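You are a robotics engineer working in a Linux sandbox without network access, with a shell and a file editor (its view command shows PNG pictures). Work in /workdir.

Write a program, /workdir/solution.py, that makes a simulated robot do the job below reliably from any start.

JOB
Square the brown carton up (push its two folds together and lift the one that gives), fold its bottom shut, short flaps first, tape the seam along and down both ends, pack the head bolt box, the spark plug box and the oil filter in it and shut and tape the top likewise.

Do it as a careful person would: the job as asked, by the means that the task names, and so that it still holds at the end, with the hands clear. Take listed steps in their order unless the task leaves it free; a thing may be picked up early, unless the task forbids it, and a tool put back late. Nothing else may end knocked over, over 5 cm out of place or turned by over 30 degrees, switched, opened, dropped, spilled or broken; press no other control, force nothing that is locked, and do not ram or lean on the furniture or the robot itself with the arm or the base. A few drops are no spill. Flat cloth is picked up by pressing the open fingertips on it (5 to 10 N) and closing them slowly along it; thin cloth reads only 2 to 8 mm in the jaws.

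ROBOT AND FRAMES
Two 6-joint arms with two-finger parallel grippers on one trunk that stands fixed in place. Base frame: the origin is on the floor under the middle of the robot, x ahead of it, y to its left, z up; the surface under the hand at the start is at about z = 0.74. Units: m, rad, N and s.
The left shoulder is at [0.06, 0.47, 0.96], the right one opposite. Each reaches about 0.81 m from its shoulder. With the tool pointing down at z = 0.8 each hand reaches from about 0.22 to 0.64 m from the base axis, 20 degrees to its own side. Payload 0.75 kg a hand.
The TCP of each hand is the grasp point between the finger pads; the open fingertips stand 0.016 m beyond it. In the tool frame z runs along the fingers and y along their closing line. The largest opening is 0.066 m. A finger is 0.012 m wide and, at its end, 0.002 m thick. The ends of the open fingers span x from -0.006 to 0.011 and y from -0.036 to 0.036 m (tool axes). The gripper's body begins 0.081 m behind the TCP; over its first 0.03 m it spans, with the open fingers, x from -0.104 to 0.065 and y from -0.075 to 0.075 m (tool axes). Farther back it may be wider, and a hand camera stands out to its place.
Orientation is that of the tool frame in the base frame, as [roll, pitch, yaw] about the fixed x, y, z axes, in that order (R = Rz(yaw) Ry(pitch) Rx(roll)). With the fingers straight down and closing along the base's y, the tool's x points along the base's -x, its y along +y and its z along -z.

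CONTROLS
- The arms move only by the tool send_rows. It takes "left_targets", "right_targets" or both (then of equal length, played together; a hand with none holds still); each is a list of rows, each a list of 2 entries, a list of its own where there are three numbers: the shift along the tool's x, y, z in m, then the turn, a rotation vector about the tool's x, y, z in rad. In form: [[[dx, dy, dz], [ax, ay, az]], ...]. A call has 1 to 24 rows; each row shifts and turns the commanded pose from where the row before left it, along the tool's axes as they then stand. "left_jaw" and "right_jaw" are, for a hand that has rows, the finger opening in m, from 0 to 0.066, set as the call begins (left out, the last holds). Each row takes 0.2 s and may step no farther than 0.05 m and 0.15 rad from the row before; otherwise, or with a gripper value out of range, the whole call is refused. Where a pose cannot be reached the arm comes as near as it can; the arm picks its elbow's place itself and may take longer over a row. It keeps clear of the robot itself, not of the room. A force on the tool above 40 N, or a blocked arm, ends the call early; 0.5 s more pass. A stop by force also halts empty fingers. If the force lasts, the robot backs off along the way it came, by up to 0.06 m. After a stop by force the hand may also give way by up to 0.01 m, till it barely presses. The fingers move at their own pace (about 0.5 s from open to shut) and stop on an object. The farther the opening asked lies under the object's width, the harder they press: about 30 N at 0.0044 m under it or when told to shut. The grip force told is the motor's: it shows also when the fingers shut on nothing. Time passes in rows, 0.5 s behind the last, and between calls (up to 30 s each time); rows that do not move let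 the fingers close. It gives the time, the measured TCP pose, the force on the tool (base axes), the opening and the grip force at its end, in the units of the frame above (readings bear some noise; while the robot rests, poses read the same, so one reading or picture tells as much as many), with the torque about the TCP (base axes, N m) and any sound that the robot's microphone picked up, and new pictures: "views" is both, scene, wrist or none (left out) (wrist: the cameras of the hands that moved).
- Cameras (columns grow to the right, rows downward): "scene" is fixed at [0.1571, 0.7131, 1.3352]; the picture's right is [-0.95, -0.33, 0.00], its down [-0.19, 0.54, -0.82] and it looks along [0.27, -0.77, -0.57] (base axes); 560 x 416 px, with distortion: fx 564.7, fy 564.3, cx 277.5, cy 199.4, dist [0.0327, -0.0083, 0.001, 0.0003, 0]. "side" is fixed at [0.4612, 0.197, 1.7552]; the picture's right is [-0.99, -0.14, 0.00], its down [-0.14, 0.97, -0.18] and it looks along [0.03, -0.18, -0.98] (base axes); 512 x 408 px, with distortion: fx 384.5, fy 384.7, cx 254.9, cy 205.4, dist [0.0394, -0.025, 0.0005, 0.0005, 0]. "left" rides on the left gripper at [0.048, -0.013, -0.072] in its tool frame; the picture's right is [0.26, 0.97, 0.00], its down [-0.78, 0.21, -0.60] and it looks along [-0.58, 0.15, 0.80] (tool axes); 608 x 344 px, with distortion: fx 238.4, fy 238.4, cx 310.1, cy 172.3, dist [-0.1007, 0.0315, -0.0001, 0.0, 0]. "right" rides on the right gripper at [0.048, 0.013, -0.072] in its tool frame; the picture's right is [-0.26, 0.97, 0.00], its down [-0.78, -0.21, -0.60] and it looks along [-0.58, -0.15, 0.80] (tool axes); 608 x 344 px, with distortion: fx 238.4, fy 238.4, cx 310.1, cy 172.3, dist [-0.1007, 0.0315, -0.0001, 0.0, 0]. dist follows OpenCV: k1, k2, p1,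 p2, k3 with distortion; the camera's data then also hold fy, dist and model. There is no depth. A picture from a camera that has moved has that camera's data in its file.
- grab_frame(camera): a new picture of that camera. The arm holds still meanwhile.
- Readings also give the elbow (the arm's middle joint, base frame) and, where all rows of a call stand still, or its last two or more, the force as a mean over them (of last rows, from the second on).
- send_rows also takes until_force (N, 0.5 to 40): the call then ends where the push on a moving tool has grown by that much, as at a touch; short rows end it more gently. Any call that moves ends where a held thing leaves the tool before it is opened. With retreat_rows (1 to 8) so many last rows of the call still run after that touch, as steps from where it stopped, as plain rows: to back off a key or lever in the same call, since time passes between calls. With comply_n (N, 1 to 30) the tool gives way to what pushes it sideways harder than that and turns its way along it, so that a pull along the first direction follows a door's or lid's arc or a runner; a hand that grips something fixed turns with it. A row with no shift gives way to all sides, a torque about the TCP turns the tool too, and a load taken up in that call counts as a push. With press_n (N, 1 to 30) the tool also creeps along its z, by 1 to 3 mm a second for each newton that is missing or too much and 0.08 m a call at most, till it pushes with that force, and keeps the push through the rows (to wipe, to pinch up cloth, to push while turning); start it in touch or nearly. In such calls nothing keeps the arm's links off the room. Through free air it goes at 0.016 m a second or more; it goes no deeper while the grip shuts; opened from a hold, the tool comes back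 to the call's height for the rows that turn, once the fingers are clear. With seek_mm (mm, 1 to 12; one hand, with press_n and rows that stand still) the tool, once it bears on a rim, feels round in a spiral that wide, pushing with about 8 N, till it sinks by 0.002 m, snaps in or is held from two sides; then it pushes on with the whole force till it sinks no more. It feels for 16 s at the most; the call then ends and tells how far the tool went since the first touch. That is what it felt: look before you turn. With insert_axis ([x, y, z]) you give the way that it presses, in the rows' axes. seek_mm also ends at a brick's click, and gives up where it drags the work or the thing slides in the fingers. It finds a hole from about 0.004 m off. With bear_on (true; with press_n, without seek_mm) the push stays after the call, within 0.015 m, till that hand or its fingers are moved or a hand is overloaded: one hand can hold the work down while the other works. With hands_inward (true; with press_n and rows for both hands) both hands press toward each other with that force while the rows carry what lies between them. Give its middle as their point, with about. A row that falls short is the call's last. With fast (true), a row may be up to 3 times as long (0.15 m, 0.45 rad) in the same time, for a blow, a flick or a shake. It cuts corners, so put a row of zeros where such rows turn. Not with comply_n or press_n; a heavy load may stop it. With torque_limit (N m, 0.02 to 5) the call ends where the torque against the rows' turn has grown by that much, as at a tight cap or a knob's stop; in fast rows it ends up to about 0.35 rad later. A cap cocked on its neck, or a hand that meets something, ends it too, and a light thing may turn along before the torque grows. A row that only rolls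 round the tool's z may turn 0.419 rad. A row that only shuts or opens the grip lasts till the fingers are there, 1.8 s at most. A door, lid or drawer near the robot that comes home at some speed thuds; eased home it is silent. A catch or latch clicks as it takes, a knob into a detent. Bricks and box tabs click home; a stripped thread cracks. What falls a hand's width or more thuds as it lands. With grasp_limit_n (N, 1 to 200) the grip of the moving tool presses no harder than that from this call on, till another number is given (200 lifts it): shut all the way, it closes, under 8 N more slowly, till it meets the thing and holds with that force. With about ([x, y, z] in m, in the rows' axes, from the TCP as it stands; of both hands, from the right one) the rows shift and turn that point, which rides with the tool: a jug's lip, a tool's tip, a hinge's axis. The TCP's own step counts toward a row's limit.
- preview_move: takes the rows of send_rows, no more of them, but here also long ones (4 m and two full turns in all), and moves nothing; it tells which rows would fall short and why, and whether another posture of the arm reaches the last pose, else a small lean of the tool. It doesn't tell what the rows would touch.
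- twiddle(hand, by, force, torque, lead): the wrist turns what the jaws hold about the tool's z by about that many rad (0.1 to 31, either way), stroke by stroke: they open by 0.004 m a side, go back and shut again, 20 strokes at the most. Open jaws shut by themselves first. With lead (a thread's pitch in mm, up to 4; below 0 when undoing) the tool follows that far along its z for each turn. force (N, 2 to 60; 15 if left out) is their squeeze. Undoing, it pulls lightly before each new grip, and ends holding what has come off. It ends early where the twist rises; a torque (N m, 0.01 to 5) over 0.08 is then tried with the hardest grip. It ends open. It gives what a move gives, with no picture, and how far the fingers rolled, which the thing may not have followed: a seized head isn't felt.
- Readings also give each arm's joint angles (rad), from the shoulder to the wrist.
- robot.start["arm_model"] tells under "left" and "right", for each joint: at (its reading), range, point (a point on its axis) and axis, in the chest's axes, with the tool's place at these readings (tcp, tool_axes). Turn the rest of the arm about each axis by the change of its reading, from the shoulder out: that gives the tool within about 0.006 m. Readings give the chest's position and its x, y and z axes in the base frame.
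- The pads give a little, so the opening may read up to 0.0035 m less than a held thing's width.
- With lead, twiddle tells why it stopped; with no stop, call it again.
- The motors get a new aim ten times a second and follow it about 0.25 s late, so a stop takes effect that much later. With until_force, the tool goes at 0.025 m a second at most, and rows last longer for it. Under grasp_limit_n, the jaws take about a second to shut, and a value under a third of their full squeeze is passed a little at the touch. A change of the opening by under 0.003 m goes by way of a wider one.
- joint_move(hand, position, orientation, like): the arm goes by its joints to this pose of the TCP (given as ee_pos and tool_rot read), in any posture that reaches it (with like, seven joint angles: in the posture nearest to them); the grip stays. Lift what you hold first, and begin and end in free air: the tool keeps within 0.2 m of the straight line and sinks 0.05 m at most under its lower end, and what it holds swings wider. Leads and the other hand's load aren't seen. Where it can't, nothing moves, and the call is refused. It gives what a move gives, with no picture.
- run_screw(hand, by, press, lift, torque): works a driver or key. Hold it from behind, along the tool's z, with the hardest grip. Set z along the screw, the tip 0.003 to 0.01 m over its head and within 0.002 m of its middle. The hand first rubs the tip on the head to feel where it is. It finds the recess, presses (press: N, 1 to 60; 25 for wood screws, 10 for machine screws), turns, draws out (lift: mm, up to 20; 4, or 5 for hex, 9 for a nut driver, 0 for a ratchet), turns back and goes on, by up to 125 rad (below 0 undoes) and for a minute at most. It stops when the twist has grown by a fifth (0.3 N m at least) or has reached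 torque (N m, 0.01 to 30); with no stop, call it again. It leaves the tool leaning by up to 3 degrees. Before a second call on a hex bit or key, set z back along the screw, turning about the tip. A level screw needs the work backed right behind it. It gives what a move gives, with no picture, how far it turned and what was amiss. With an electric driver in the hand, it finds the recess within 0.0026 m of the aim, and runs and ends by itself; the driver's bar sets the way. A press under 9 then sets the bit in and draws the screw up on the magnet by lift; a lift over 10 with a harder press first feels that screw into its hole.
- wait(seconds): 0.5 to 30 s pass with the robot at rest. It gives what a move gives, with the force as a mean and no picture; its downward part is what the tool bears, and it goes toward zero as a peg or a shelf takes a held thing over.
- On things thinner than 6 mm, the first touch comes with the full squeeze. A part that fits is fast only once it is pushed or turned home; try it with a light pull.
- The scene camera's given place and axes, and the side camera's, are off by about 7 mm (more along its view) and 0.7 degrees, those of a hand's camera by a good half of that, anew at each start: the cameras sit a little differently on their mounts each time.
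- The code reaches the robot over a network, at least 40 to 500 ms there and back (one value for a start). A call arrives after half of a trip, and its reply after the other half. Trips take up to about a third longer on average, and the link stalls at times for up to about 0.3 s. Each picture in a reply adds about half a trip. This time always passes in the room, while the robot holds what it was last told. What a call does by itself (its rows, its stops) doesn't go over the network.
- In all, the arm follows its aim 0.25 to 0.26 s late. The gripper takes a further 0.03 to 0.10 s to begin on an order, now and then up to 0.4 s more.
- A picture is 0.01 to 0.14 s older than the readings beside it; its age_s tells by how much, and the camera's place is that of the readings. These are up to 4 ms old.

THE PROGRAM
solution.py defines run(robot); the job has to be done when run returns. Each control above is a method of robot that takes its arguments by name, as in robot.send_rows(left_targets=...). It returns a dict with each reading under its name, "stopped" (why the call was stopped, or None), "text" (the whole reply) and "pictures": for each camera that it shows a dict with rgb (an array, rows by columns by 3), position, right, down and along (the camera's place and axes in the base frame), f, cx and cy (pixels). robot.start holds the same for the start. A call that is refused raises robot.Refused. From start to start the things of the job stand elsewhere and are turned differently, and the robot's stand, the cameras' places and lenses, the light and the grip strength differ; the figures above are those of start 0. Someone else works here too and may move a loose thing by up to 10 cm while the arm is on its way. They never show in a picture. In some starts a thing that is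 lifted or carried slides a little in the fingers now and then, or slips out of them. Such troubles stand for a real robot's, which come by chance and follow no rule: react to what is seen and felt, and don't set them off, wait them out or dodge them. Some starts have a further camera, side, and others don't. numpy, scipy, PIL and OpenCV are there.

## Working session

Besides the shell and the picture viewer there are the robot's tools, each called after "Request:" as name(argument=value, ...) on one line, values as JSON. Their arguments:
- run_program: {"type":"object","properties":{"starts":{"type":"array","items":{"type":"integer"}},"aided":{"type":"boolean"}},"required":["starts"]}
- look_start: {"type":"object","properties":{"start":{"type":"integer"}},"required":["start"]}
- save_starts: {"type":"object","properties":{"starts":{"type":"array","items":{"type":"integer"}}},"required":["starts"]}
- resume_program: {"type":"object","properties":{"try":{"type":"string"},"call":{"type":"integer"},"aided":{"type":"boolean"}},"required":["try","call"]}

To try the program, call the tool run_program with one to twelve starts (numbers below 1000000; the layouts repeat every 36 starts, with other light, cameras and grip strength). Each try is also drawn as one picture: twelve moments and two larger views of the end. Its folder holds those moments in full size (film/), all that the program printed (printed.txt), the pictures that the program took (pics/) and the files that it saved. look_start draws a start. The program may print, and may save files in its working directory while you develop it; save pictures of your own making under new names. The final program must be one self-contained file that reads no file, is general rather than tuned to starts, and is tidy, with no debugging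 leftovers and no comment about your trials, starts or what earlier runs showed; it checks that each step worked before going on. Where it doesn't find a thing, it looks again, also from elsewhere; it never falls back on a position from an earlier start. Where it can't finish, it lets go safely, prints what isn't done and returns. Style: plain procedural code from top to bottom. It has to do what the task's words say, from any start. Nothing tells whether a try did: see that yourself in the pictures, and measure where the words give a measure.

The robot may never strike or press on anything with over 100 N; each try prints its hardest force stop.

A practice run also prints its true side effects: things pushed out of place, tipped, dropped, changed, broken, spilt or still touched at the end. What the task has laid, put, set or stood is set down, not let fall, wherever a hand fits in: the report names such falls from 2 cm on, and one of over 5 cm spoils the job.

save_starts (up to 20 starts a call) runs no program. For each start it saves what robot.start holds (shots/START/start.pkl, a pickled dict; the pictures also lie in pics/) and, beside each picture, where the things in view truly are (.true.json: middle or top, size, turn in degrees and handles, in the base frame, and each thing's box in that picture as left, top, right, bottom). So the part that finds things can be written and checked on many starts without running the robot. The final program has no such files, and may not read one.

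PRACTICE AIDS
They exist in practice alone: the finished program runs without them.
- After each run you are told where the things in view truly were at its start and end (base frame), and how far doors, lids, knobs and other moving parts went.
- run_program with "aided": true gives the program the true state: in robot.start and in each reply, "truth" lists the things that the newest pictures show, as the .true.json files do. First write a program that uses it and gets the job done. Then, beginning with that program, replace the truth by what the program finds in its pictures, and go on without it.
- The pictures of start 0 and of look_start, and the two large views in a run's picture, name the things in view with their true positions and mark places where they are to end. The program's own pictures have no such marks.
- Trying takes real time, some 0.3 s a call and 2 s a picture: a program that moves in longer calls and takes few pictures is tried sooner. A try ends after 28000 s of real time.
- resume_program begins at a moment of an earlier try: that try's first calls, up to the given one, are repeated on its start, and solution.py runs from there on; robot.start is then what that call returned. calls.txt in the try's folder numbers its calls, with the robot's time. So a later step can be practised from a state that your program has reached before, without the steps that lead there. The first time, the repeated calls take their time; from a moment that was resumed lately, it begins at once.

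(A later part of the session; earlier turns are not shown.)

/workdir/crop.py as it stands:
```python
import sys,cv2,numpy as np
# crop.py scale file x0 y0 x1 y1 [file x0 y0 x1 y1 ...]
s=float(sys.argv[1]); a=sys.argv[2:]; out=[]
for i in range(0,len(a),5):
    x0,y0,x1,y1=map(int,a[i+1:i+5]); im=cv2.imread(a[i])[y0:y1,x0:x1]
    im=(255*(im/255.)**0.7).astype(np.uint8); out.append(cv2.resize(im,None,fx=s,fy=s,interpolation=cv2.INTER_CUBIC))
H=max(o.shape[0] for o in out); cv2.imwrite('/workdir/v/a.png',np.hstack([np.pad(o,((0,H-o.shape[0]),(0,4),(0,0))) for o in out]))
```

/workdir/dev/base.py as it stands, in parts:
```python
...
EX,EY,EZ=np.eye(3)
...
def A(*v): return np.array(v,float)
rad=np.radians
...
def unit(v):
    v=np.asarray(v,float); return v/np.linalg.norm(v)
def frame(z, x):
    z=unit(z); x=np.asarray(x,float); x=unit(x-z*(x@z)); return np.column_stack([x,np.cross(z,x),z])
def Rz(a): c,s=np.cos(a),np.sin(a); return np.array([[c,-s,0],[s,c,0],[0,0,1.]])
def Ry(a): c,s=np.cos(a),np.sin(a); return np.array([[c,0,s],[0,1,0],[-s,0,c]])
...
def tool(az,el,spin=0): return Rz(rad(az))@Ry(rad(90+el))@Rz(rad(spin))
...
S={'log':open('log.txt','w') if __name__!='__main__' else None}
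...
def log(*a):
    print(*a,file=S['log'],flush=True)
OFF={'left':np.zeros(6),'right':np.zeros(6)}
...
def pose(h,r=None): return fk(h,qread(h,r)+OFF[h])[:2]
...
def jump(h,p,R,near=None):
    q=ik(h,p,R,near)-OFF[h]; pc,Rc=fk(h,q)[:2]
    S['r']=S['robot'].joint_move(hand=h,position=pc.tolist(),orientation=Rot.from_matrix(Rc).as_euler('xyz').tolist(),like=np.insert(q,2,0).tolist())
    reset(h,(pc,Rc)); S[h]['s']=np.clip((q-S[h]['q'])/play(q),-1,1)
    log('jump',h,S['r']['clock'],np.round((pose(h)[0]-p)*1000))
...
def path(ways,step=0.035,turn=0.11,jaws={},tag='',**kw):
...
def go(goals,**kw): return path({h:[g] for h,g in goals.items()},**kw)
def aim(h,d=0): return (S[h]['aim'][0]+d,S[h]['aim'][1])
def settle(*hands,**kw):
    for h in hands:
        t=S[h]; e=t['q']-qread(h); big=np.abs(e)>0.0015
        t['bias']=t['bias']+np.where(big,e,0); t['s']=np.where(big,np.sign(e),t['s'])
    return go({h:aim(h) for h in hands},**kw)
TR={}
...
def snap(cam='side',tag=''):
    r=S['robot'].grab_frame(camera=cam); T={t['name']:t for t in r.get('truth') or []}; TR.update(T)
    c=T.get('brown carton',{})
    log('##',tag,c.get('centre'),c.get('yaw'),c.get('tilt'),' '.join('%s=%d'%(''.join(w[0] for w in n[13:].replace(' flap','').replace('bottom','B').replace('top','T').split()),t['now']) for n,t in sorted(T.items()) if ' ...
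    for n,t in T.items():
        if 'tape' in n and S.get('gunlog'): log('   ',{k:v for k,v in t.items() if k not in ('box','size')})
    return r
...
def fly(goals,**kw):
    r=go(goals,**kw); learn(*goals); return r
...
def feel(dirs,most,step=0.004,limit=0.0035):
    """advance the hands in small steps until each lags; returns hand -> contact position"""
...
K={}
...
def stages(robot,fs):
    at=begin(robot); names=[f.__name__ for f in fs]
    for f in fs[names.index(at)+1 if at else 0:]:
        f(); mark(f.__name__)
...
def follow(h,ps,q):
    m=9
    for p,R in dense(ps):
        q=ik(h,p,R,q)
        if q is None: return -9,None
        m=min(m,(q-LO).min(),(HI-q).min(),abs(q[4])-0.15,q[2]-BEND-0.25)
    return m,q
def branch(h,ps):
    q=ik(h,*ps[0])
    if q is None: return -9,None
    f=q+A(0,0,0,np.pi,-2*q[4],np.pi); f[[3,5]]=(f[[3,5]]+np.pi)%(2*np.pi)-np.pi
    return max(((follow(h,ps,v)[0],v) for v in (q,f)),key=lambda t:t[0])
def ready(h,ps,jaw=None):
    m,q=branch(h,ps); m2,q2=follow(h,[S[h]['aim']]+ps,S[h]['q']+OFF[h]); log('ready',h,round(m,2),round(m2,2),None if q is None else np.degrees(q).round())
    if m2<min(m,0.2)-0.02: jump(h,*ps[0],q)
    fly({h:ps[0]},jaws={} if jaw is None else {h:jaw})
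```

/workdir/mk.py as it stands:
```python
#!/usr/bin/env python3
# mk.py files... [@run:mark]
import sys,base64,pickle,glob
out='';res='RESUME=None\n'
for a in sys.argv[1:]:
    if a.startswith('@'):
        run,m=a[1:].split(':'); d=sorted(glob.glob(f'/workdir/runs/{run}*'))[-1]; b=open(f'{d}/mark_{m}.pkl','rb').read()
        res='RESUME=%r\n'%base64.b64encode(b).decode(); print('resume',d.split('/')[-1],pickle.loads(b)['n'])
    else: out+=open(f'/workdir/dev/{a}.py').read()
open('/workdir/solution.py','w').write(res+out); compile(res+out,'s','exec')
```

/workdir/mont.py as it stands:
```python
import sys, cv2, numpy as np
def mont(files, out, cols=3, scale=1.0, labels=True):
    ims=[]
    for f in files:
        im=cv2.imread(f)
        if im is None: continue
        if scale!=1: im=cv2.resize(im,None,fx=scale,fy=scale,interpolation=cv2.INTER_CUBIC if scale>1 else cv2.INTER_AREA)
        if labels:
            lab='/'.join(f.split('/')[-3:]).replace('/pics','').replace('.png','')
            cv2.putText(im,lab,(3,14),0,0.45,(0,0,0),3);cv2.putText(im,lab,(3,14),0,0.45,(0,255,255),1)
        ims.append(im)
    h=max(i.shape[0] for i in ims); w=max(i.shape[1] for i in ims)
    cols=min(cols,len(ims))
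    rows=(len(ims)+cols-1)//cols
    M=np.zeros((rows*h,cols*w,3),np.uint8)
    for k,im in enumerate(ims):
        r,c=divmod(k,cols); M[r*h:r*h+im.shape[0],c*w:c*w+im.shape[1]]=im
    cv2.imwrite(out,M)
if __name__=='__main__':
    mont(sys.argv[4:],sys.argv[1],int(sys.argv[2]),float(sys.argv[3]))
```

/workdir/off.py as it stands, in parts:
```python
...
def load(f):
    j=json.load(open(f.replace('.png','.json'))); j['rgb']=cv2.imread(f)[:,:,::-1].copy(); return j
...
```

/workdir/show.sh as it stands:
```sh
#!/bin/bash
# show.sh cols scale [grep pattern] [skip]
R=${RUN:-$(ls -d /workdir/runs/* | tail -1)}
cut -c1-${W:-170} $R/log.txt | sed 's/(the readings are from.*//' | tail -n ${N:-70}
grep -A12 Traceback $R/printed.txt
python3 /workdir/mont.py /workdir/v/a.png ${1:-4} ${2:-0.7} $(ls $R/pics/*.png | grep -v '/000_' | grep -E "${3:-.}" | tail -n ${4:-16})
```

View /workdir/v/a.png

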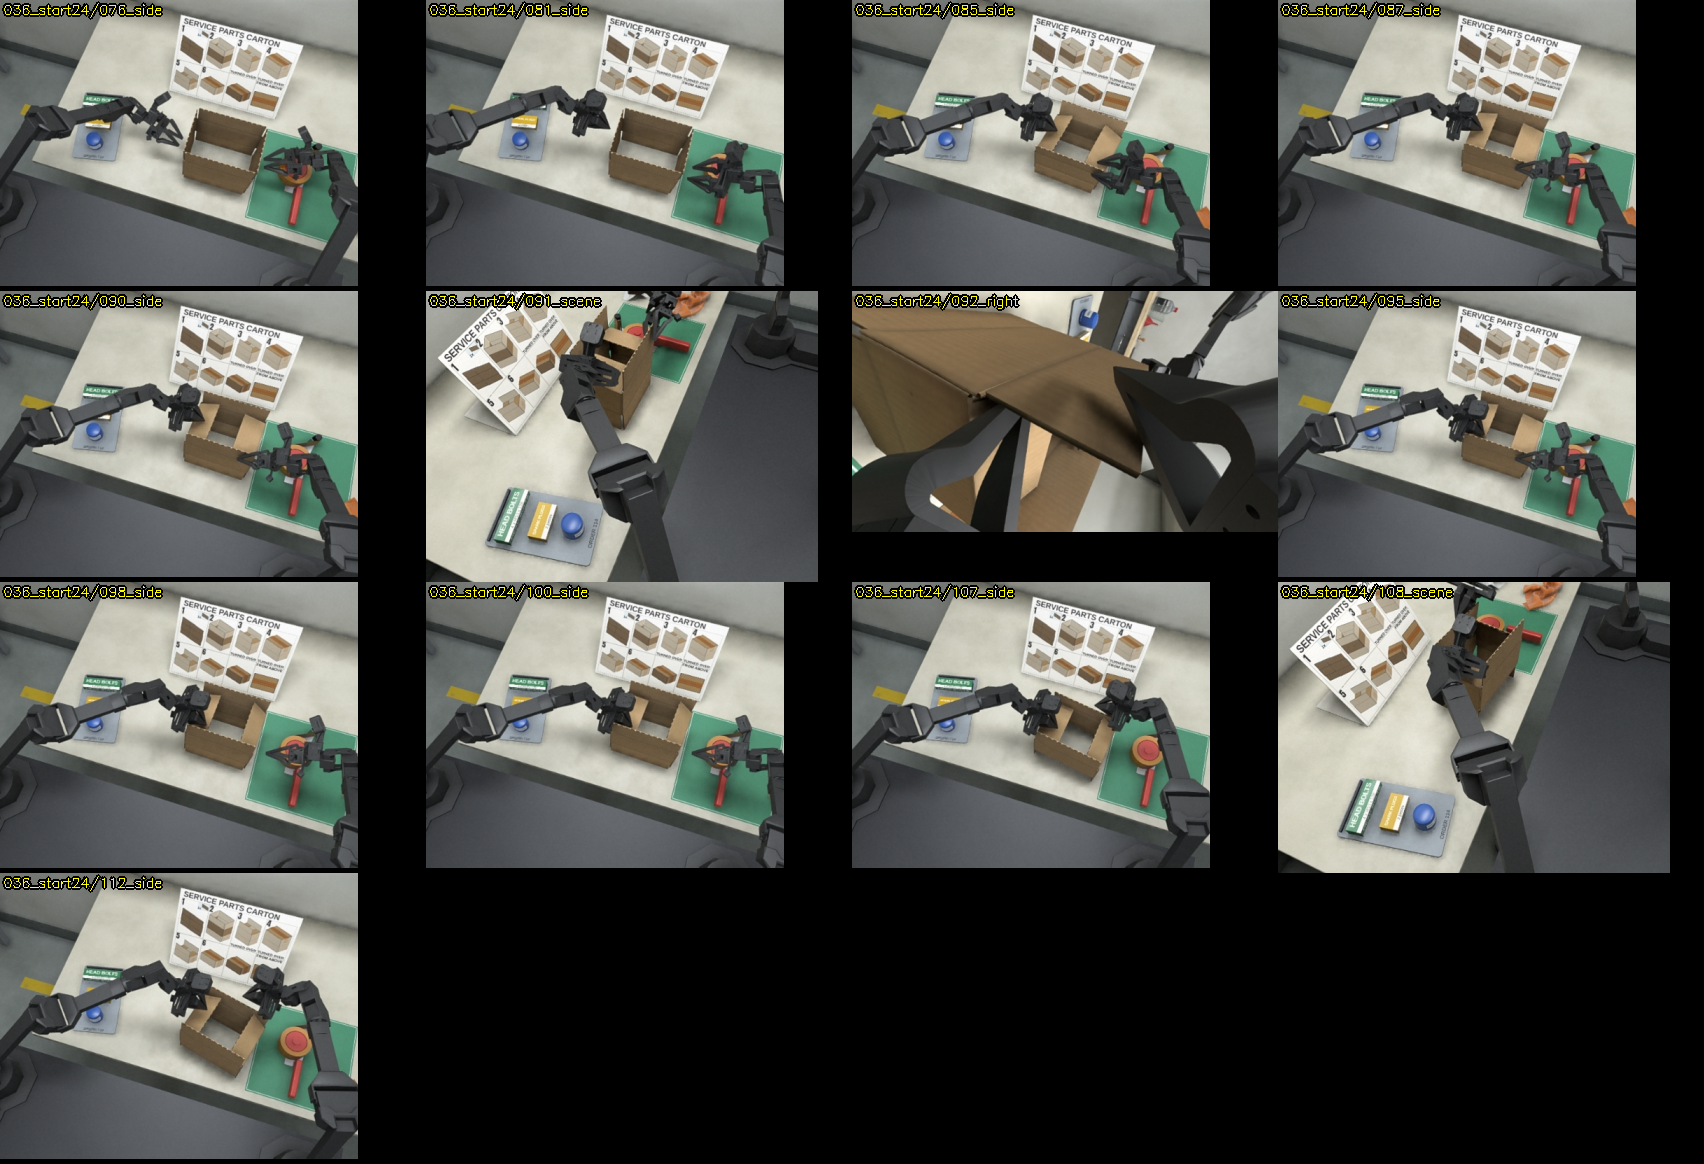

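```bash
cd /workdir
ls runs | tr '\n' ' '; for r in 013 014 015 016 017; do ls runs/${r}*/pics/*.png | xargs -n1 basename | tr '\n' ' '; echo; done
```

```text
003_start3 004_start0 005_start24 006_start5 006_start9 007_start0 007_start24 008_start24 009_start24 010_start24 011_start24 012_start24 013_start24 014_start24 015_start24 016_start24 017_start24 018_start24 019_start24 020_start24 021_start24 022_start24 023_start24 024_start24 025_start24 026_start24 027_start24 028_start24 029_start24 030_start24 031_start24 032_start24 033_start24 034_start24 035_start24 036_start24 000_left.png 000_right.png 000_scene.png 000_side.png 002_right.png 008_right.png 011_right.png 013_scene.png 015_right.png 017_scene.png 019_right.png 021_scene.png 
000_left.png 000_right.png 000_scene.png 000_side.png 007_right.png 010_right.png 012_right.png 014_right.png 017_left.png 019_left.png 035_left.png 037_left.png 040_left.png 042_left.png 043_side.png 045_left.png 048_left.png 049_side.png 
020_left.png 022_left.png 024_left.png 032_left.png 035_left.png 037_left.png 039_left.png 042_left.png 043_side.png 045_left.png 047_left.png 048_side.png 
021_left.png 024_side.png 028_left.png 030_left.png 032_left.png 035_left.png 037_left.png 
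021_left.png 023_left.png 
```

```bash
cd /workdir && python3 mont.py v/a.png 3 1.0 runs/014*/pics/0{17,19,35,37}_left.png runs/013*/pics/002_right.png runs/016*/pics/028_left.png runs/016*/pics/030_left.png runs/017*/pics/021_left.png runs/017*/pics/023_left.png
```

```text
(no output)
```

View /workdir/v/a.png

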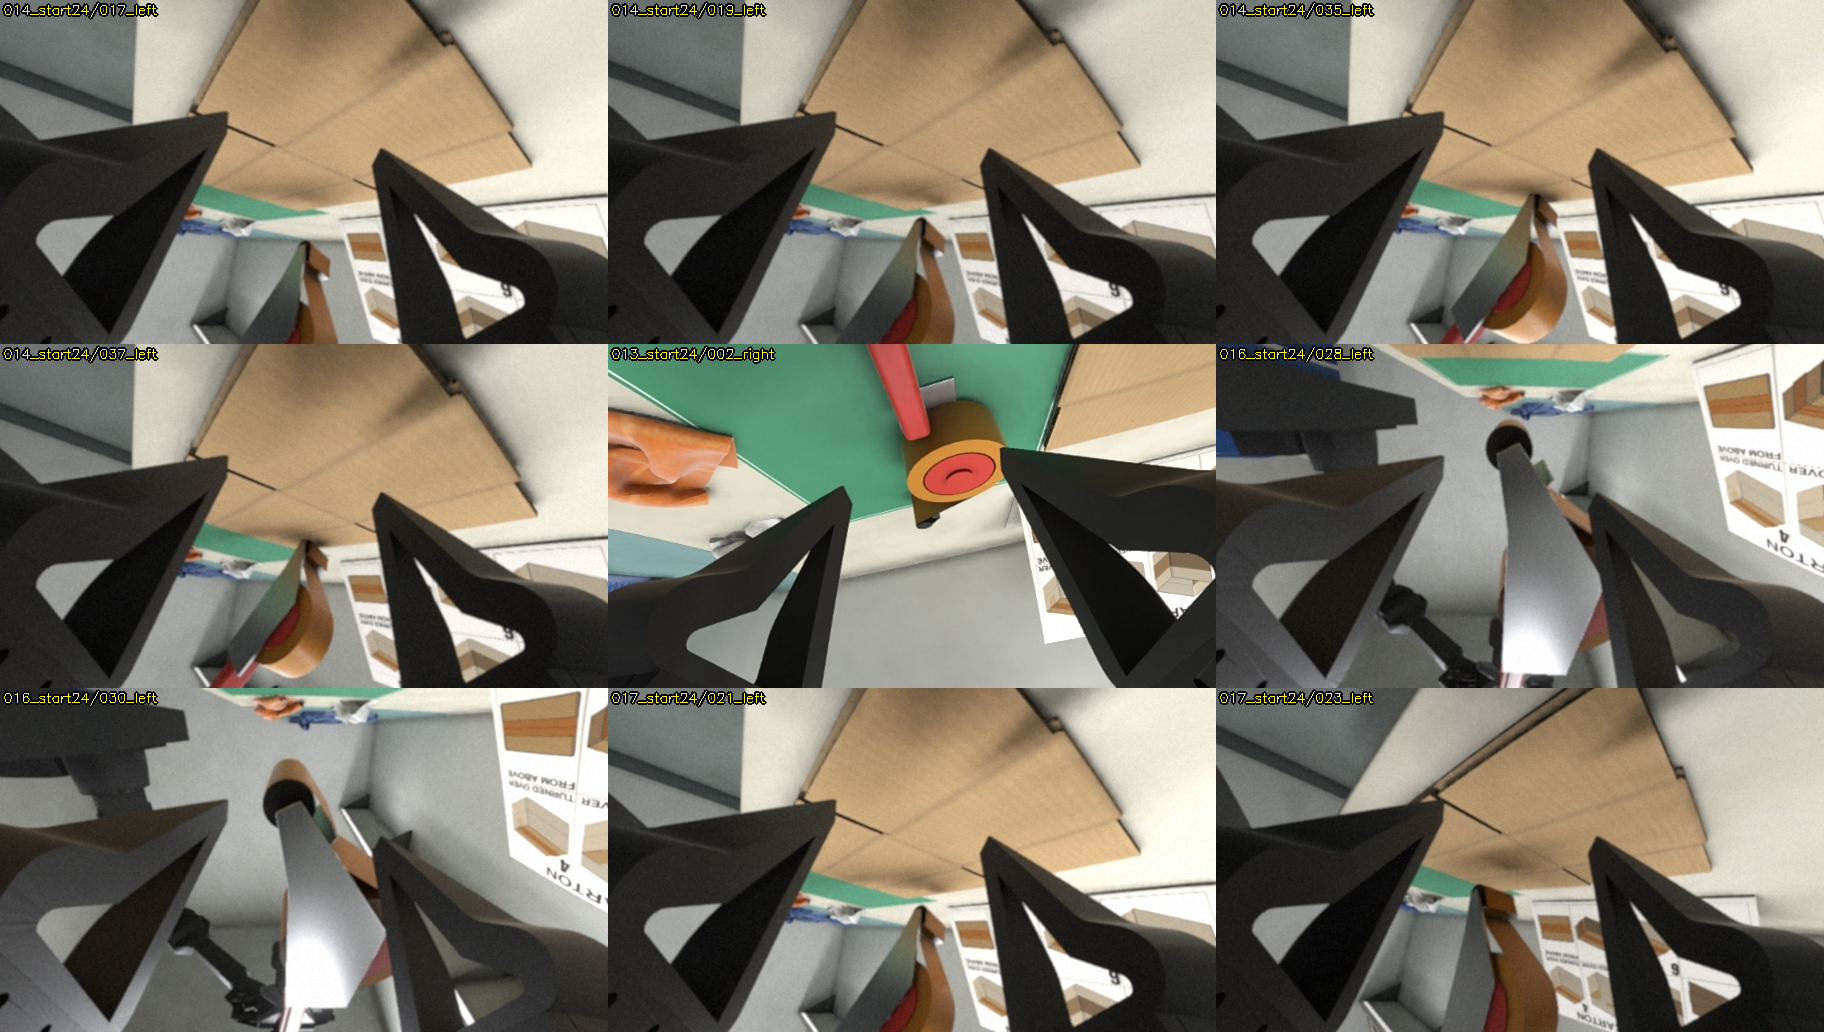

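```bash
cd /workdir && python3 crop.py 4 runs/016_start24/pics/028_left.png 250 50 410 230 runs/016_start24/pics/030_left.png 240 50 400 230 runs/017_start24/pics/023_left.png 230 164 390 344 && python3 - <<'E'
import cv2
a=cv2.imread('/workdir/v/a.png'); a=cv2.rotate(a,cv2.ROTATE_180); a=(255*(a/255.)**0.7).astype('uint8'); cv2.imwrite('/workdir/v/a.png',a)
E
ls runs/016_start24/pics/ runs/015_start24/pics; python3 - <<'E'
import json,glob
for f in sorted(glob.glob('/workdir/shots/0/pics/*side*true.json'))[:1]:
    for t in json.load(open(f)) if isinstance(json.load(open(f)),list) else json.load(open(f)).get('things',[]):
        if 'tape' in t['name']: print(t)
E
```

```text
runs/015_start24/pics:
020_left.json
020_left.png
022_left.json
022_left.png
024_left.json
024_left.png
032_left.json
032_left.png
035_left.json
035_left.png
037_left.json
037_left.png
039_left.json
039_left.png
042_left.json
042_left.png
043_side.json
043_side.png
045_left.json
045_left.png
047_left.json
047_left.png
048_side.json
048_side.png

runs/016_start24/pics/:
021_left.json
021_left.png
024_side.json
024_side.png
028_left.json
028_left.png
030_left.json
030_left.png
032_left.json
032_left.png
035_left.json
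035_left.png
037_left.json
037_left.png
```

View /workdir/v/a.png

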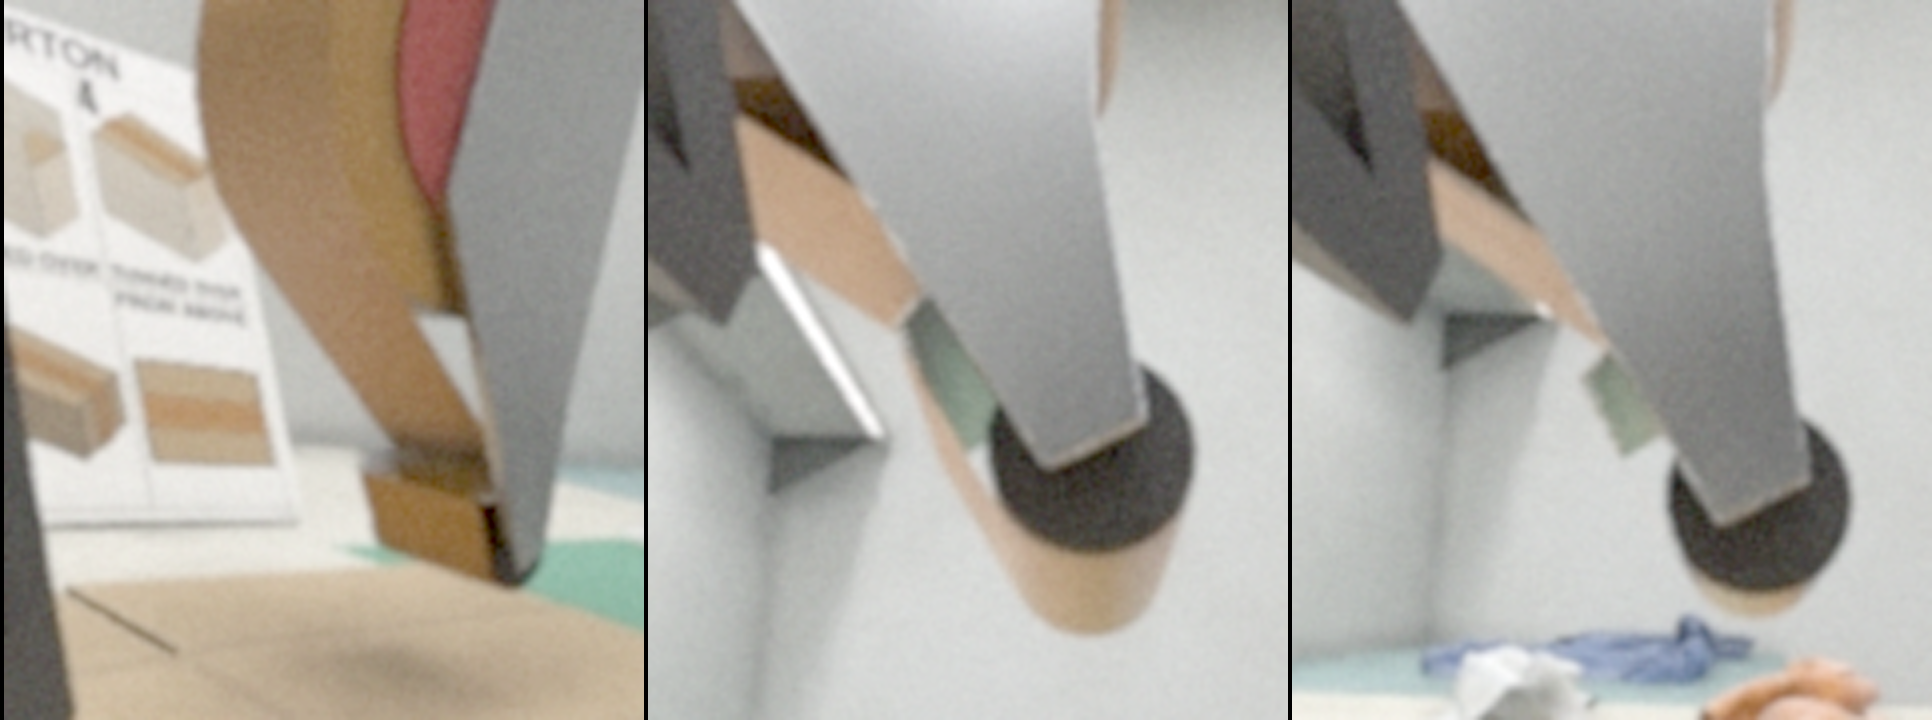

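```bash
cd /workdir && cat > t2.py <<'E'
__name__='__main__'
exec(open('dev/base.py').read())
def gp(c,lean,t,delta,flip=0):
    X=Ry(-rad(delta))@np.column_stack([EZ,EY,-EX]); roller=A(0,0,0.012)+X@A(0.2415,-0.033,0)
    l=rad(lean); x=-EZ*np.cos(l)-t*np.sin(l); y=-t*np.cos(l)+EZ*np.sin(l); R=np.column_stack([x,y,np.cross(x,y)])@X.T
    return c-R@roller,R@Rz(np.pi*flip)
for h in ('right',):
  for top in (0.92,0.85):
    for cx,cy in ((0.43,-0.155),(0.40,-0.19)):
      for az in (-90,-110,-135,-180,90):
        t=Rz(rad(az))[:,0]; c=A(cx,cy,top); out=[]
        for d in (-60,-45,-30,0,23,45,60,90):
            best=-9
            for flip in (0,1):
                ps=[gp(c-t*0.135-0.05*EZ,5,t,d,flip),gp(c-t*0.127+0.0*EZ,8,t,d,flip),gp(c-t*0.11+0.0125*EZ,20,t,d,flip),gp(c+t*0.11+0.0125*EZ,40,t,d,flip),gp(c+t*0.127-0.05*EZ,50,t,d,flip),gp(c+t*0.14-0.05*EZ,15,t,d,flip)]
                best=max(best,branch(h,ps)[0])
            out.append('%5.2f'%best if best>-8 else '  -  ')
        print(top,cx,cy,'%4d'%az,*out)
E
python3 t2.py
```

```text
0.92 0.43 -0.155  -90  0.06  0.20   -     -     -     -     -     -  
0.92 0.43 -0.155 -110   -     -     -     -     -     -     -     -  
0.92 0.43 -0.155 -135   -     -     -     -     -     -     -     -  
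0.92 0.43 -0.155 -180   -     -     -     -     -     -   -0.02  0.30
0.92 0.43 -0.155   90   -     -     -     -     -     -     -     -  
0.92 0.4 -0.19  -90  0.18  0.56  0.21   -     -     -     -     -  
0.92 0.4 -0.19 -110  0.24 -0.06   -     -     -     -     -     -  
0.92 0.4 -0.19 -135   -     -     -     -     -     -     -     -  
0.92 0.4 -0.19 -180   -     -     -     -     -    0.31  0.16  0.18
0.92 0.4 -0.19   90   -     -     -     -     -     -     -    0.18
0.85 0.43 -0.155  -90 -0.06  0.24  0.28   -     -     -     -     -  
0.85 0.43 -0.155 -110  0.15   -     -     -     -     -     -     -  
0.85 0.43 -0.155 -135   -     -     -     -     -     -     -     -  
0.85 0.43 -0.155 -180   -     -     -     -     -    0.16 -0.11  0.20
0.85 0.43 -0.155   90   -     -     -     -     -     -     -     -  
0.85 0.4 -0.19  -90 -0.09  0.33  0.64   -     -     -     -     -  
0.85 0.4 -0.19 -110  0.01  0.23  0.25   -     -     -     -     -  
0.85 0.4 -0.19 -135   -     -     -     -     -     -     -     -  
0.85 0.4 -0.19 -180   -     -     -     -    0.32  0.26 -0.08  0.05
0.85 0.4 -0.19   90   -     -     -     -     -     -     -    0.14
```

```bash
cd /workdir && cat > dev/e9.py <<'E'
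def stood(): pass
def track(steps,**kw): return path({h:[s[h] for s in steps] for h in steps[0]},**kw)
def upright():
    a,b=A(*TR['brown carton left wall']['centre']),A(*TR['brown carton right wall']['centre']); c=(a+b)/2; u=unit((b-a)*A(1,1,0)); w=np.cross(EZ,u)
    return c,u,w,np.degrees(np.arctan2(u[1],u[0]))
def pad(p,R,n,s=0,gap=0):
    lift=0.006*abs(n@R[:,0])+0.002*(max(0,-s*n@R[:,1]) if s else abs(n@R[:,1]))
    return p+n*lift-R@A(0,s*gap/2,0.016),R
def flap(hinge,inward,a,r,out=0):
    t=rad(a); n=EZ*np.sin(t)-inward*np.cos(t)
    return hinge+r*(inward*np.sin(t)+EZ*np.cos(t))+(0.002+out)*n,n
def pinched():
    c,u,w,yaw=upright(); G=0.06; T=rad(25)
    def at(a,b):
        out={}
        for h,i in (('left',u),('right',-u)):
            z=i*np.sin(T)-EZ*np.cos(T); y=i*np.cos(T)+EZ*np.sin(T)
            out[h]=(c+(a-0.112)*i+(0.047+b)*EZ-G/2*y-0.016*z,frame(z,-w))
        return out
    seq=[at(-0.04,0.11),at(-0.025,0.06)]+[at(r*np.sin(rad(a))-0.004*np.cos(rad(a)),r*np.cos(rad(a))+0.004*np.sin(rad(a))) for a in range(0,91,10) for r in [0.06-0.028*a/90]]+[at(0.032,-0.007)]
    for h in ('left','right'): ready(h,[s[h] for s in seq],G)
    fly(seq[1]); snap('side','near'); track(seq[2:],step=0.012); settle('left','right'); snap('side','down')
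    for g in (0.035,0.012):
        go({h:aim(h) for h in seq[0]},jaws={'left':g,'right':g}); snap('side',g)
    S['robot'].wait(seconds=20); snap('scene','held')
    go({h:aim(h) for h in seq[0]},jaws={'left':0.05,'right':0.05})
    go({h:aim(h,-0.11*aim(h)[1][:,2]) for h in seq[0]},step=0.015); snap('side','free')
def shut():
    c,u,w,yaw=upright(); RL=tool(yaw+15,45); RR=tool(yaw+180+5,45)
    def at(a,r,out=0):
        return {h:(lambda p,n:pad(p,R,n))(*flap(c-s*0.035*u-s*0.077*w+0.0505*EZ,s*w,a,r,out)) for h,s,R in (('left',1,RL),('right',-1,RR))}
    seq=[at(0,0.13,0.03),at(0,0.062,0.028)]+[at(a,0.062-0.012*a/90) for a in range(0,91,10)]+[at(95,0.05)]
    for h in ('left','right'): ready(h,[s[h] for s in seq],0)
    fly(seq[1]); snap('side','near'); track(seq[2:7],step=0.012); snap('side','half'); track(seq[7:],step=0.012); settle('left','right'); snap('side','both'); snap('scene')
    S['robot'].wait(seconds=20)
    track([at(a,0.055) for a in (75,60,45)]+[at(45,0.09,0.04)],step=0.015); snap('side','free')
def gun(cam='scene',tag=''):
    r=snap(cam,tag); g=TR['red tape gun']; p,R=pose('right'); c=A(*g['centre']); h=A(*g['handles'][0])
    log('   gun',g['centre'],g['yaw'],g['tilt'],'in tool: c',np.round(R.T@(c-p)*1000),'h',np.round(R.T@(h-p)*1000),[(n,TR[n]) for n in TR if 'carton' not in n and n not in K['names']])
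    return r
def inhand():
    g=TR['red tape gun']; p,R=pose('right'); h=R.T@(A(*g['handles'][0])-p); c=R.T@(A(*g['centre'])-p)
    d=np.arctan2(-(c-h)[0],(c-h)[2]); X=Ry(-d)@np.column_stack([EZ,EY,-EX]); K['X']=X; K['roller']=h+X@A(0.2355,-0.033,0); log('inhand',np.degrees(d))
def gunpose(c,lean,t=-EY):
    l=rad(lean); x=-EZ*np.cos(l)-t*np.sin(l); y=-t*np.cos(l)+EZ*np.sin(l); R=np.column_stack([x,y,np.cross(x,y)])@K['X'].T
    return c-R@K['roller'],R
def armed():
    K['names']=list(TR); g=TR['red tape gun']; Gr=Rz(rad(g['yaw'])); Gp=A(*g['centre'])
    R=tool(g['yaw'],90); p=Gp+Gr@A(-0.10,-0.017,0.010)
    fly({'right':aim('right',0.05*EZ-0.1*EY),'left':aim('left',0.03*EZ+0.05*EY)})
    ready('right',[(p+0.25*EZ,R),(p,R)],0.066)
    fly({'right':(p+0.05*EZ,R)})
    fly({'right':(p,R)},step=0.015)
    go({'right':aim('right')},jaws={'right':0}); S['r']=S['robot'].wait(seconds=1); gun('right')
    path({'right':[(p+Gr@A(0.18*(1-np.cos(a)),0,0.28*np.sin(a)),R) for a in rad(np.arange(10,91,10))]},step=0.025); gun('right')
    q=A(0.50,-0.44,1.09)
    fly({'right':(q,tool(0,25))}); gun('side')
    fly({'right':(q,tool(0,48))}); gun('side'); inhand()
def straddle(c,u,w,az,z,at=0): return (lambda R:(c+at*u+(0.0545+z+0.006*abs(R[2,0]))*EZ-0.016*R[:,2],R))(tool(az,35))
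def held():
    c,u,w,yaw=upright(); K['c']=c,u,w,yaw
    seq=[straddle(c,u,w,yaw+30,z) for z in (0.09,0.055,0.004)]+[straddle(c,u,w,yaw+a,0.004) for a in (40,50,57)]
    ready('left',seq,0.066); fly({'left':seq[1]}); snap('side','over'); go({'left':seq[2]},step=0.01); snap('side','down'); path({'left':seq[3:]},step=0.01); settle('left')
    feel({'left':-EZ},0.02,step=0.003,limit=0.004); snap('side','pressed'); snap('scene')
def run(robot): stages(robot,[stood,pinched,shut,armed,held])
E
python3 mk.py base e9 @027:stood
```

```text
resume 027_start24 59
```

Request:
resume_program(try="027_start24", call=59, aided=true)

```text
start 24: the program crashed; ended at 125 s after 19 calls; force stops 1, the hardest at 41 N; side effects: none; picture: runs/037_start24/film.png
truly, at the start (base frame, m): brown carton middle [0.418, -0.036, 0.742], turned -90.0 degrees; head bolt box middle [0.532, 0.33, 0.763], turned -78.0 degrees; brown carton inside top [0.373, -0.036, 0.818], turned -90.0 degrees; spark plug box middle [0.454, 0.313, 0.761], turned -78.0 degrees; oil filter middle [0.376, 0.297, 0.775], turned -78.0 degrees; order board middle [0.449, 0.312, 0.749], turned -78.0 degrees; brown carton left bottom flap middle [0.333, -0.001, 0.748], turned to 0.0 degrees (shut 90.0, open 0.0); brown carton front bottom flap middle [0.329, -0.036, 0.742], turned to 0.0 degrees (shut 90.0, open 0.0); brown carton left wall middle [0.418, -0.001, 0.748], turned to 2.0 degrees (shut 90.0, open 0.0); brown carton back bottom flap middle [0.329, -0.186, 0.751], turned to 0.0 degrees (shut 90.0, open 0.0); brown carton back wall middle [0.418, -0.186, 0.751], turned to 178.0 degrees (shut 90.0, open 0.0); brown carton left top flap middle [0.503, -0.001, 0.748],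 turned to 0.0 degrees (shut 90.0, open 0.0); brown carton front top flap middle [0.507, -0.036, 0.742], turned to 0.0 degrees (shut 90.0, open 0.0); brown carton back top flap middle [0.507, -0.186, 0.751], turned to 0.0 degrees (shut 90.0, open 0.0); red tape gun middle [0.448, -0.42, 0.769], turned 0.0 degrees
truly, at the end (base frame, m): brown carton middle [0.424, -0.171, 0.866], turned -93.0 degrees; head bolt box middle [0.532, 0.33, 0.763], turned -78.0 degrees; brown carton inside top [0.501, -0.176, 0.911], turned -93.0 degrees; spark plug box middle [0.454, 0.313, 0.761], turned -78.0 degrees; oil filter middle [0.376, 0.297, 0.775], turned -78.0 degrees; brown carton front bottom flap middle [0.423, -0.171, 0.955], turned to -1.4 degrees (shut 90.0, open 0.0); brown carton right bottom flap middle [0.496, -0.269, 0.945], turned to 34.5 degrees (shut 90.0, open 0.0); brown carton left bottom flap middle [0.507, -0.068, 0.951], turned to 1.2 degrees (shut 90.0, open 0.0); brown carton right wall middle [0.494, -0.29, 0.866], turned to 87.6 degrees (shut 90.0, open 0.0); brown carton back bottom flap middle [0.577, -0.186, 0.955], turned to -0.4 degrees (shut 90.0, open 0.0); brown carton left wall middle [0.507, -0.067, 0.866], turned to 87.6 degrees (shut 90.0, open 0.0); brown carton back wall middle [0.577, -0.186, 0.866], turned to 92.4 degrees (shut 90.0, open 0.0); brown carton right top flap middle [0.494, -0.29, 0.782], turned to 0.2 degrees (shut 90.0, open 0.0); brown carton front top flap middle [0.424, -0.171, 0.778], turned to 0.3 degrees (shut 90.0, open 0.0); red tape gun middle [0.448, -0.425, 0.769], turned 0.0 degrees; brown carton left top flap middle [0.507, -0.067, 0.782], turned to 0.0 degrees (shut 90.0, open 0.0)
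truly, parts that move: brown carton left bottom flap turns from 90 (shut) to 0 (open) degrees: 0 at the start, 0 to 1.5 on the way, 1.2 at the end; brown carton front bottom flap turns from 90 (shut) to 0 (open) degrees: 0 at the start, -4.7 to 0.1 on the way, -1.4 at the end; brown carton left wall turns from 90 (shut) to 0 (open) degrees: 2 at the start, 2 to 93.3 on the way, 87.6 at the end; brown carton back bottom flap turns from 90 (shut) to 0 (open) degrees: 0 at the start, -0.4 to 0 on the way, -0.4 at the end; brown carton back wall turns from 90 (shut) to 0 (open) degrees: 178 at the start, 86.7 to 178 on the way, 92.4 at the end; brown carton left top flap turns from 90 (shut) to 0 (open) degrees: 0 at the start, 0 to 0 on the way, 0 at the end; brown carton front top flap turns from 90 (shut) to 0 (open) degrees: 0 at the start, -9.6 to 0.3 on the way, 0.3 at the end; brown carton back top flap turns from 90 (shut) to 0 (open) degrees: 0 at the start, -0.1 to 0.8 on the way, -0.1 at the end
Traceback (most recent call last):
  File "solution.py", line 252, in run
    def run(robot): stages(robot,[stood,pinched,shut,armed,held])
                    ~~~~~~^^^^^^^^^^^^^^^^^^^^^^^^^^^^^^^^^^^^^^^
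  File "solution.py", line 165, in stages
    f(); mark(f.__name__)
    ~^^
  File "solution.py", line 220, in shut
    for h in ('left','right'): ready(h,[s[h] for s in seq],0)
                               ~~~~~^^^^^^^^^^^^^^^^^^^^^^^^^
  File "solution.py", line 187, in ready
    fly({h:ps[0]},jaws={} if jaw is None else {h:jaw})
    ~~~^^^^^^^^^^^^^^^^^^^^^^^^^^^^^^^^^^^^^^^^^^^^^^^
  File "solution.py", line 128, in fly
    r=go(goals,**kw); learn(*goals); return r
  File "solution.py", line 106, in go
    def go(goals,**kw): return path({h:[g] for h,g in goals.items()},**kw)
                               ~~~~^^^^^^^^^^^^^^^^^^^^^^^^^^^^^^^^^^^^^^^
  File "solution.py", line 82, in path
    if q is None: log('UNREACHABLE',h,np.round(P[h][i][0],3)); raise RuntimeError('reach')
                                                               ^^^^^^^^^^^^^^^^^^^^^^^^^^^
RuntimeError: reach
```

```bash
cd /workdir && N=90 ./show.sh 5 0.65 . 20
```

```text
ready left 0.26 -0.92 [44. 32. 53. 18. 77. 43.]
jump left 82.7 [ -0.  -1. -33.]
 l t 84.0 at [0.427 0.032 1.008] err [  0   1 -17] rot [1.5 1.3 0.1] F [-1  1 -7] gap 0.0597
ready right 0.82 -0.17 [ 7.  4. 96. 25. 79.  1.]
jump right 88.5 [  0.  -2. -18.]
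 r t 89.4 at [ 0.431 -0.342  1.016] err [-1 -1 -9] rot [-0.4  1.5  0.1] F [ 4 -1 -3] gap 0.0599
 l t 90.4 at [0.427 0.016 0.975] err [0 0 0] rot [ 0.1  0.  -0.1] F [ 3 -2  5] gap 0.0597
 r t 90.4 at [ 0.432 -0.326  0.974] err [ 1  0 -1] rot [ 0.1 -0.2 -0.4] F [2 0 4] gap 0.0599
## near [0.416, -0.146, 0.866] -92.0 90 bB=0 bw=97 fB=0 fT=0 lB=0 lT=0 lw=82 rB=0 rT=0 rw=82
TEXT ['stopped in row 12 (right hand): the force on the tool passed its limit at 41 N 
 l t 93.8 at [ 0.438 -0.033  0.917] err [10  8  9] rot [ 0.3 -0.2  1.4] F [-9  9 -4] gap 0.0597
 r t 93.8 at [ 0.444 -0.274  0.943] err [13 -5 35] rot [ 1.5 -3.4 -1.7] F [-4 -1  2] gap 0.0597
 l t 94.7 at [ 0.438 -0.033  0.918] err [0 0 1] rot [ 0.2  0.  -0.1] F [-8  8 -4] gap 0.0594
 r t 94.7 at [ 0.444 -0.274  0.943] err [0 0 0] rot [-0.   0.1 -0.1] F [-4 -2  2] gap 0.0599
## down [0.434, -0.184, 0.866] -93.0 90 bB=0 bw=86 fB=-4 fT=-7 lB=1 lT=0 lw=93 rB=63 rT=0 rw=93
 l t 96.0 at [ 0.438 -0.033  0.918] err [0 0 2] rot [ 0.1 -0.  -0. ] F [-8  8 -4] gap 0.0346
 r t 96.0 at [ 0.444 -0.274  0.944] err [0 0 1] rot [-0.1  0.1 -0.1] F [-3 -1  2] gap 0.0354
## 0.035 [0.425, -0.183, 0.866] -91.0 90 bB=0 bT=0 bw=91 fB=-3 fT=0 lB=1 lT=0 lw=88 rB=63 rT=0 rw=88
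 l t 97.2 at [ 0.438 -0.033  0.919] err [0 0 2] rot [-0.2  0.  -0. ] F [-5  5 -2] gap 0.0116
 r t 97.2 at [ 0.444 -0.273  0.944] err [0 1 1] rot [ 0.1  0.1 -0.1] F [-1  0  3] gap 0.0127
## 0.012 [0.422, -0.183, 0.866] -92.0 90 bB=0 bT=0 bw=92 fB=-3 fT=0 lB=1 lT=0 lw=87 rB=62 rT=0 rw=87
## held [0.422, -0.183, 0.866] -92.0 90 bB=0 bT=0 bw=92 fB=-3 fT=0 lB=1 lT=0 lw=87 rB=61 rT=0 rw=87
 l t 119.3 at [ 0.443 -0.03   0.922] err [5 3 5] rot [-0.3 -0.3  0.4] F [3 0 0] gap 0.0502
 r t 119.3 at [ 0.445 -0.277  0.944] err [ 1 -2  1] rot [-0.6 -0.1 -0.1] F [-2 -4  1] gap 0.0494
 l t 121.6 at [0.436 0.014 1.024] err [0 1 8] rot [-0.6 -0.2  0.3] F [ 2 -2 -5] gap 0.0505
 r t 121.6 at [ 0.436 -0.321  1.039] err [-2  2 -3] rot [-0.5  0.5  0.2] F [-1  0 -7] gap 0.0497
## free [0.424, -0.171, 0.866] -93.0 90 bB=0 bw=92 fB=-1 fT=0 lB=1 lT=0 lw=87 rB=34 rT=0 rw=87
MARK pinched 77
ready left -9 -9 [ 57.  45.  31.  17.  62. -24.]
 l t 125.3 at [ 0.389 -0.124  1.059] err [1 2 2] rot [ 0.2 -0.4  0. ] F [-12  18  -6] gap 0.0
ready right -9 -9 None
UNREACHABLE right [ 0.61  -0.231  1.058]
Traceback (most recent call last):
  File "solution.py", line 252, in run
    def run(robot): stages(robot,[stood,pinched,shut,armed,held])
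                    ~~~~~~^^^^^^^^^^^^^^^^^^^^^^^^^^^^^^^^^^^^^^^
  File "solution.py", line 165, in stages
    f(); mark(f.__name__)
    ~^^
  File "solution.py", line 220, in shut
    for h in ('left','right'): ready(h,[s[h] for s in seq],0)
```

View /workdir/v/a.png

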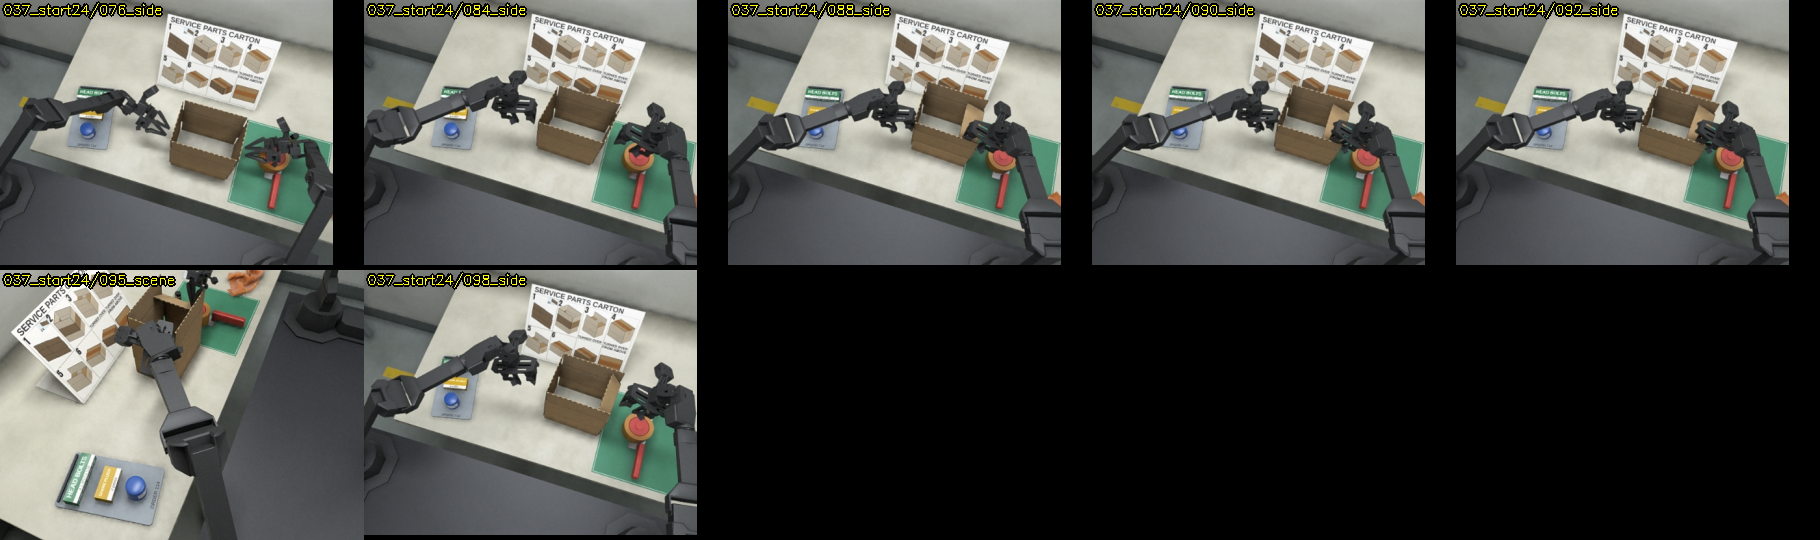

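```bash
cd /workdir && python3 - <<'E'
s=open('dev/base.py').read()
s=s.replace("""    if m2<min(m,0.2)-0.02: jump(h,*ps[0],q)
""","""    if m2<min(m,0.2)-0.02:
        side=1 if h=='left' else -1; p,R=aim(h); park=A(0.36,0.18 if side>0 else -0.47,1.08)
        way=[(p-0.05*R[:,2],R),(park,R)]
        if follow(h,[aim(h)]+way,S[h]['q']+OFF[h])[0]<0.03: way=[(p-0.05*R[:,2],R),(A(p[0],p[1]+side*0.12,max(p[2],1.05)),R)]
        path({h:way}); jump(h,park,ps[0][1],q)
""")
open('dev/base.py','w').write(s)
E
python3 mk.py base e9 @027:stood
```

```text
resume 027_start24 59
```

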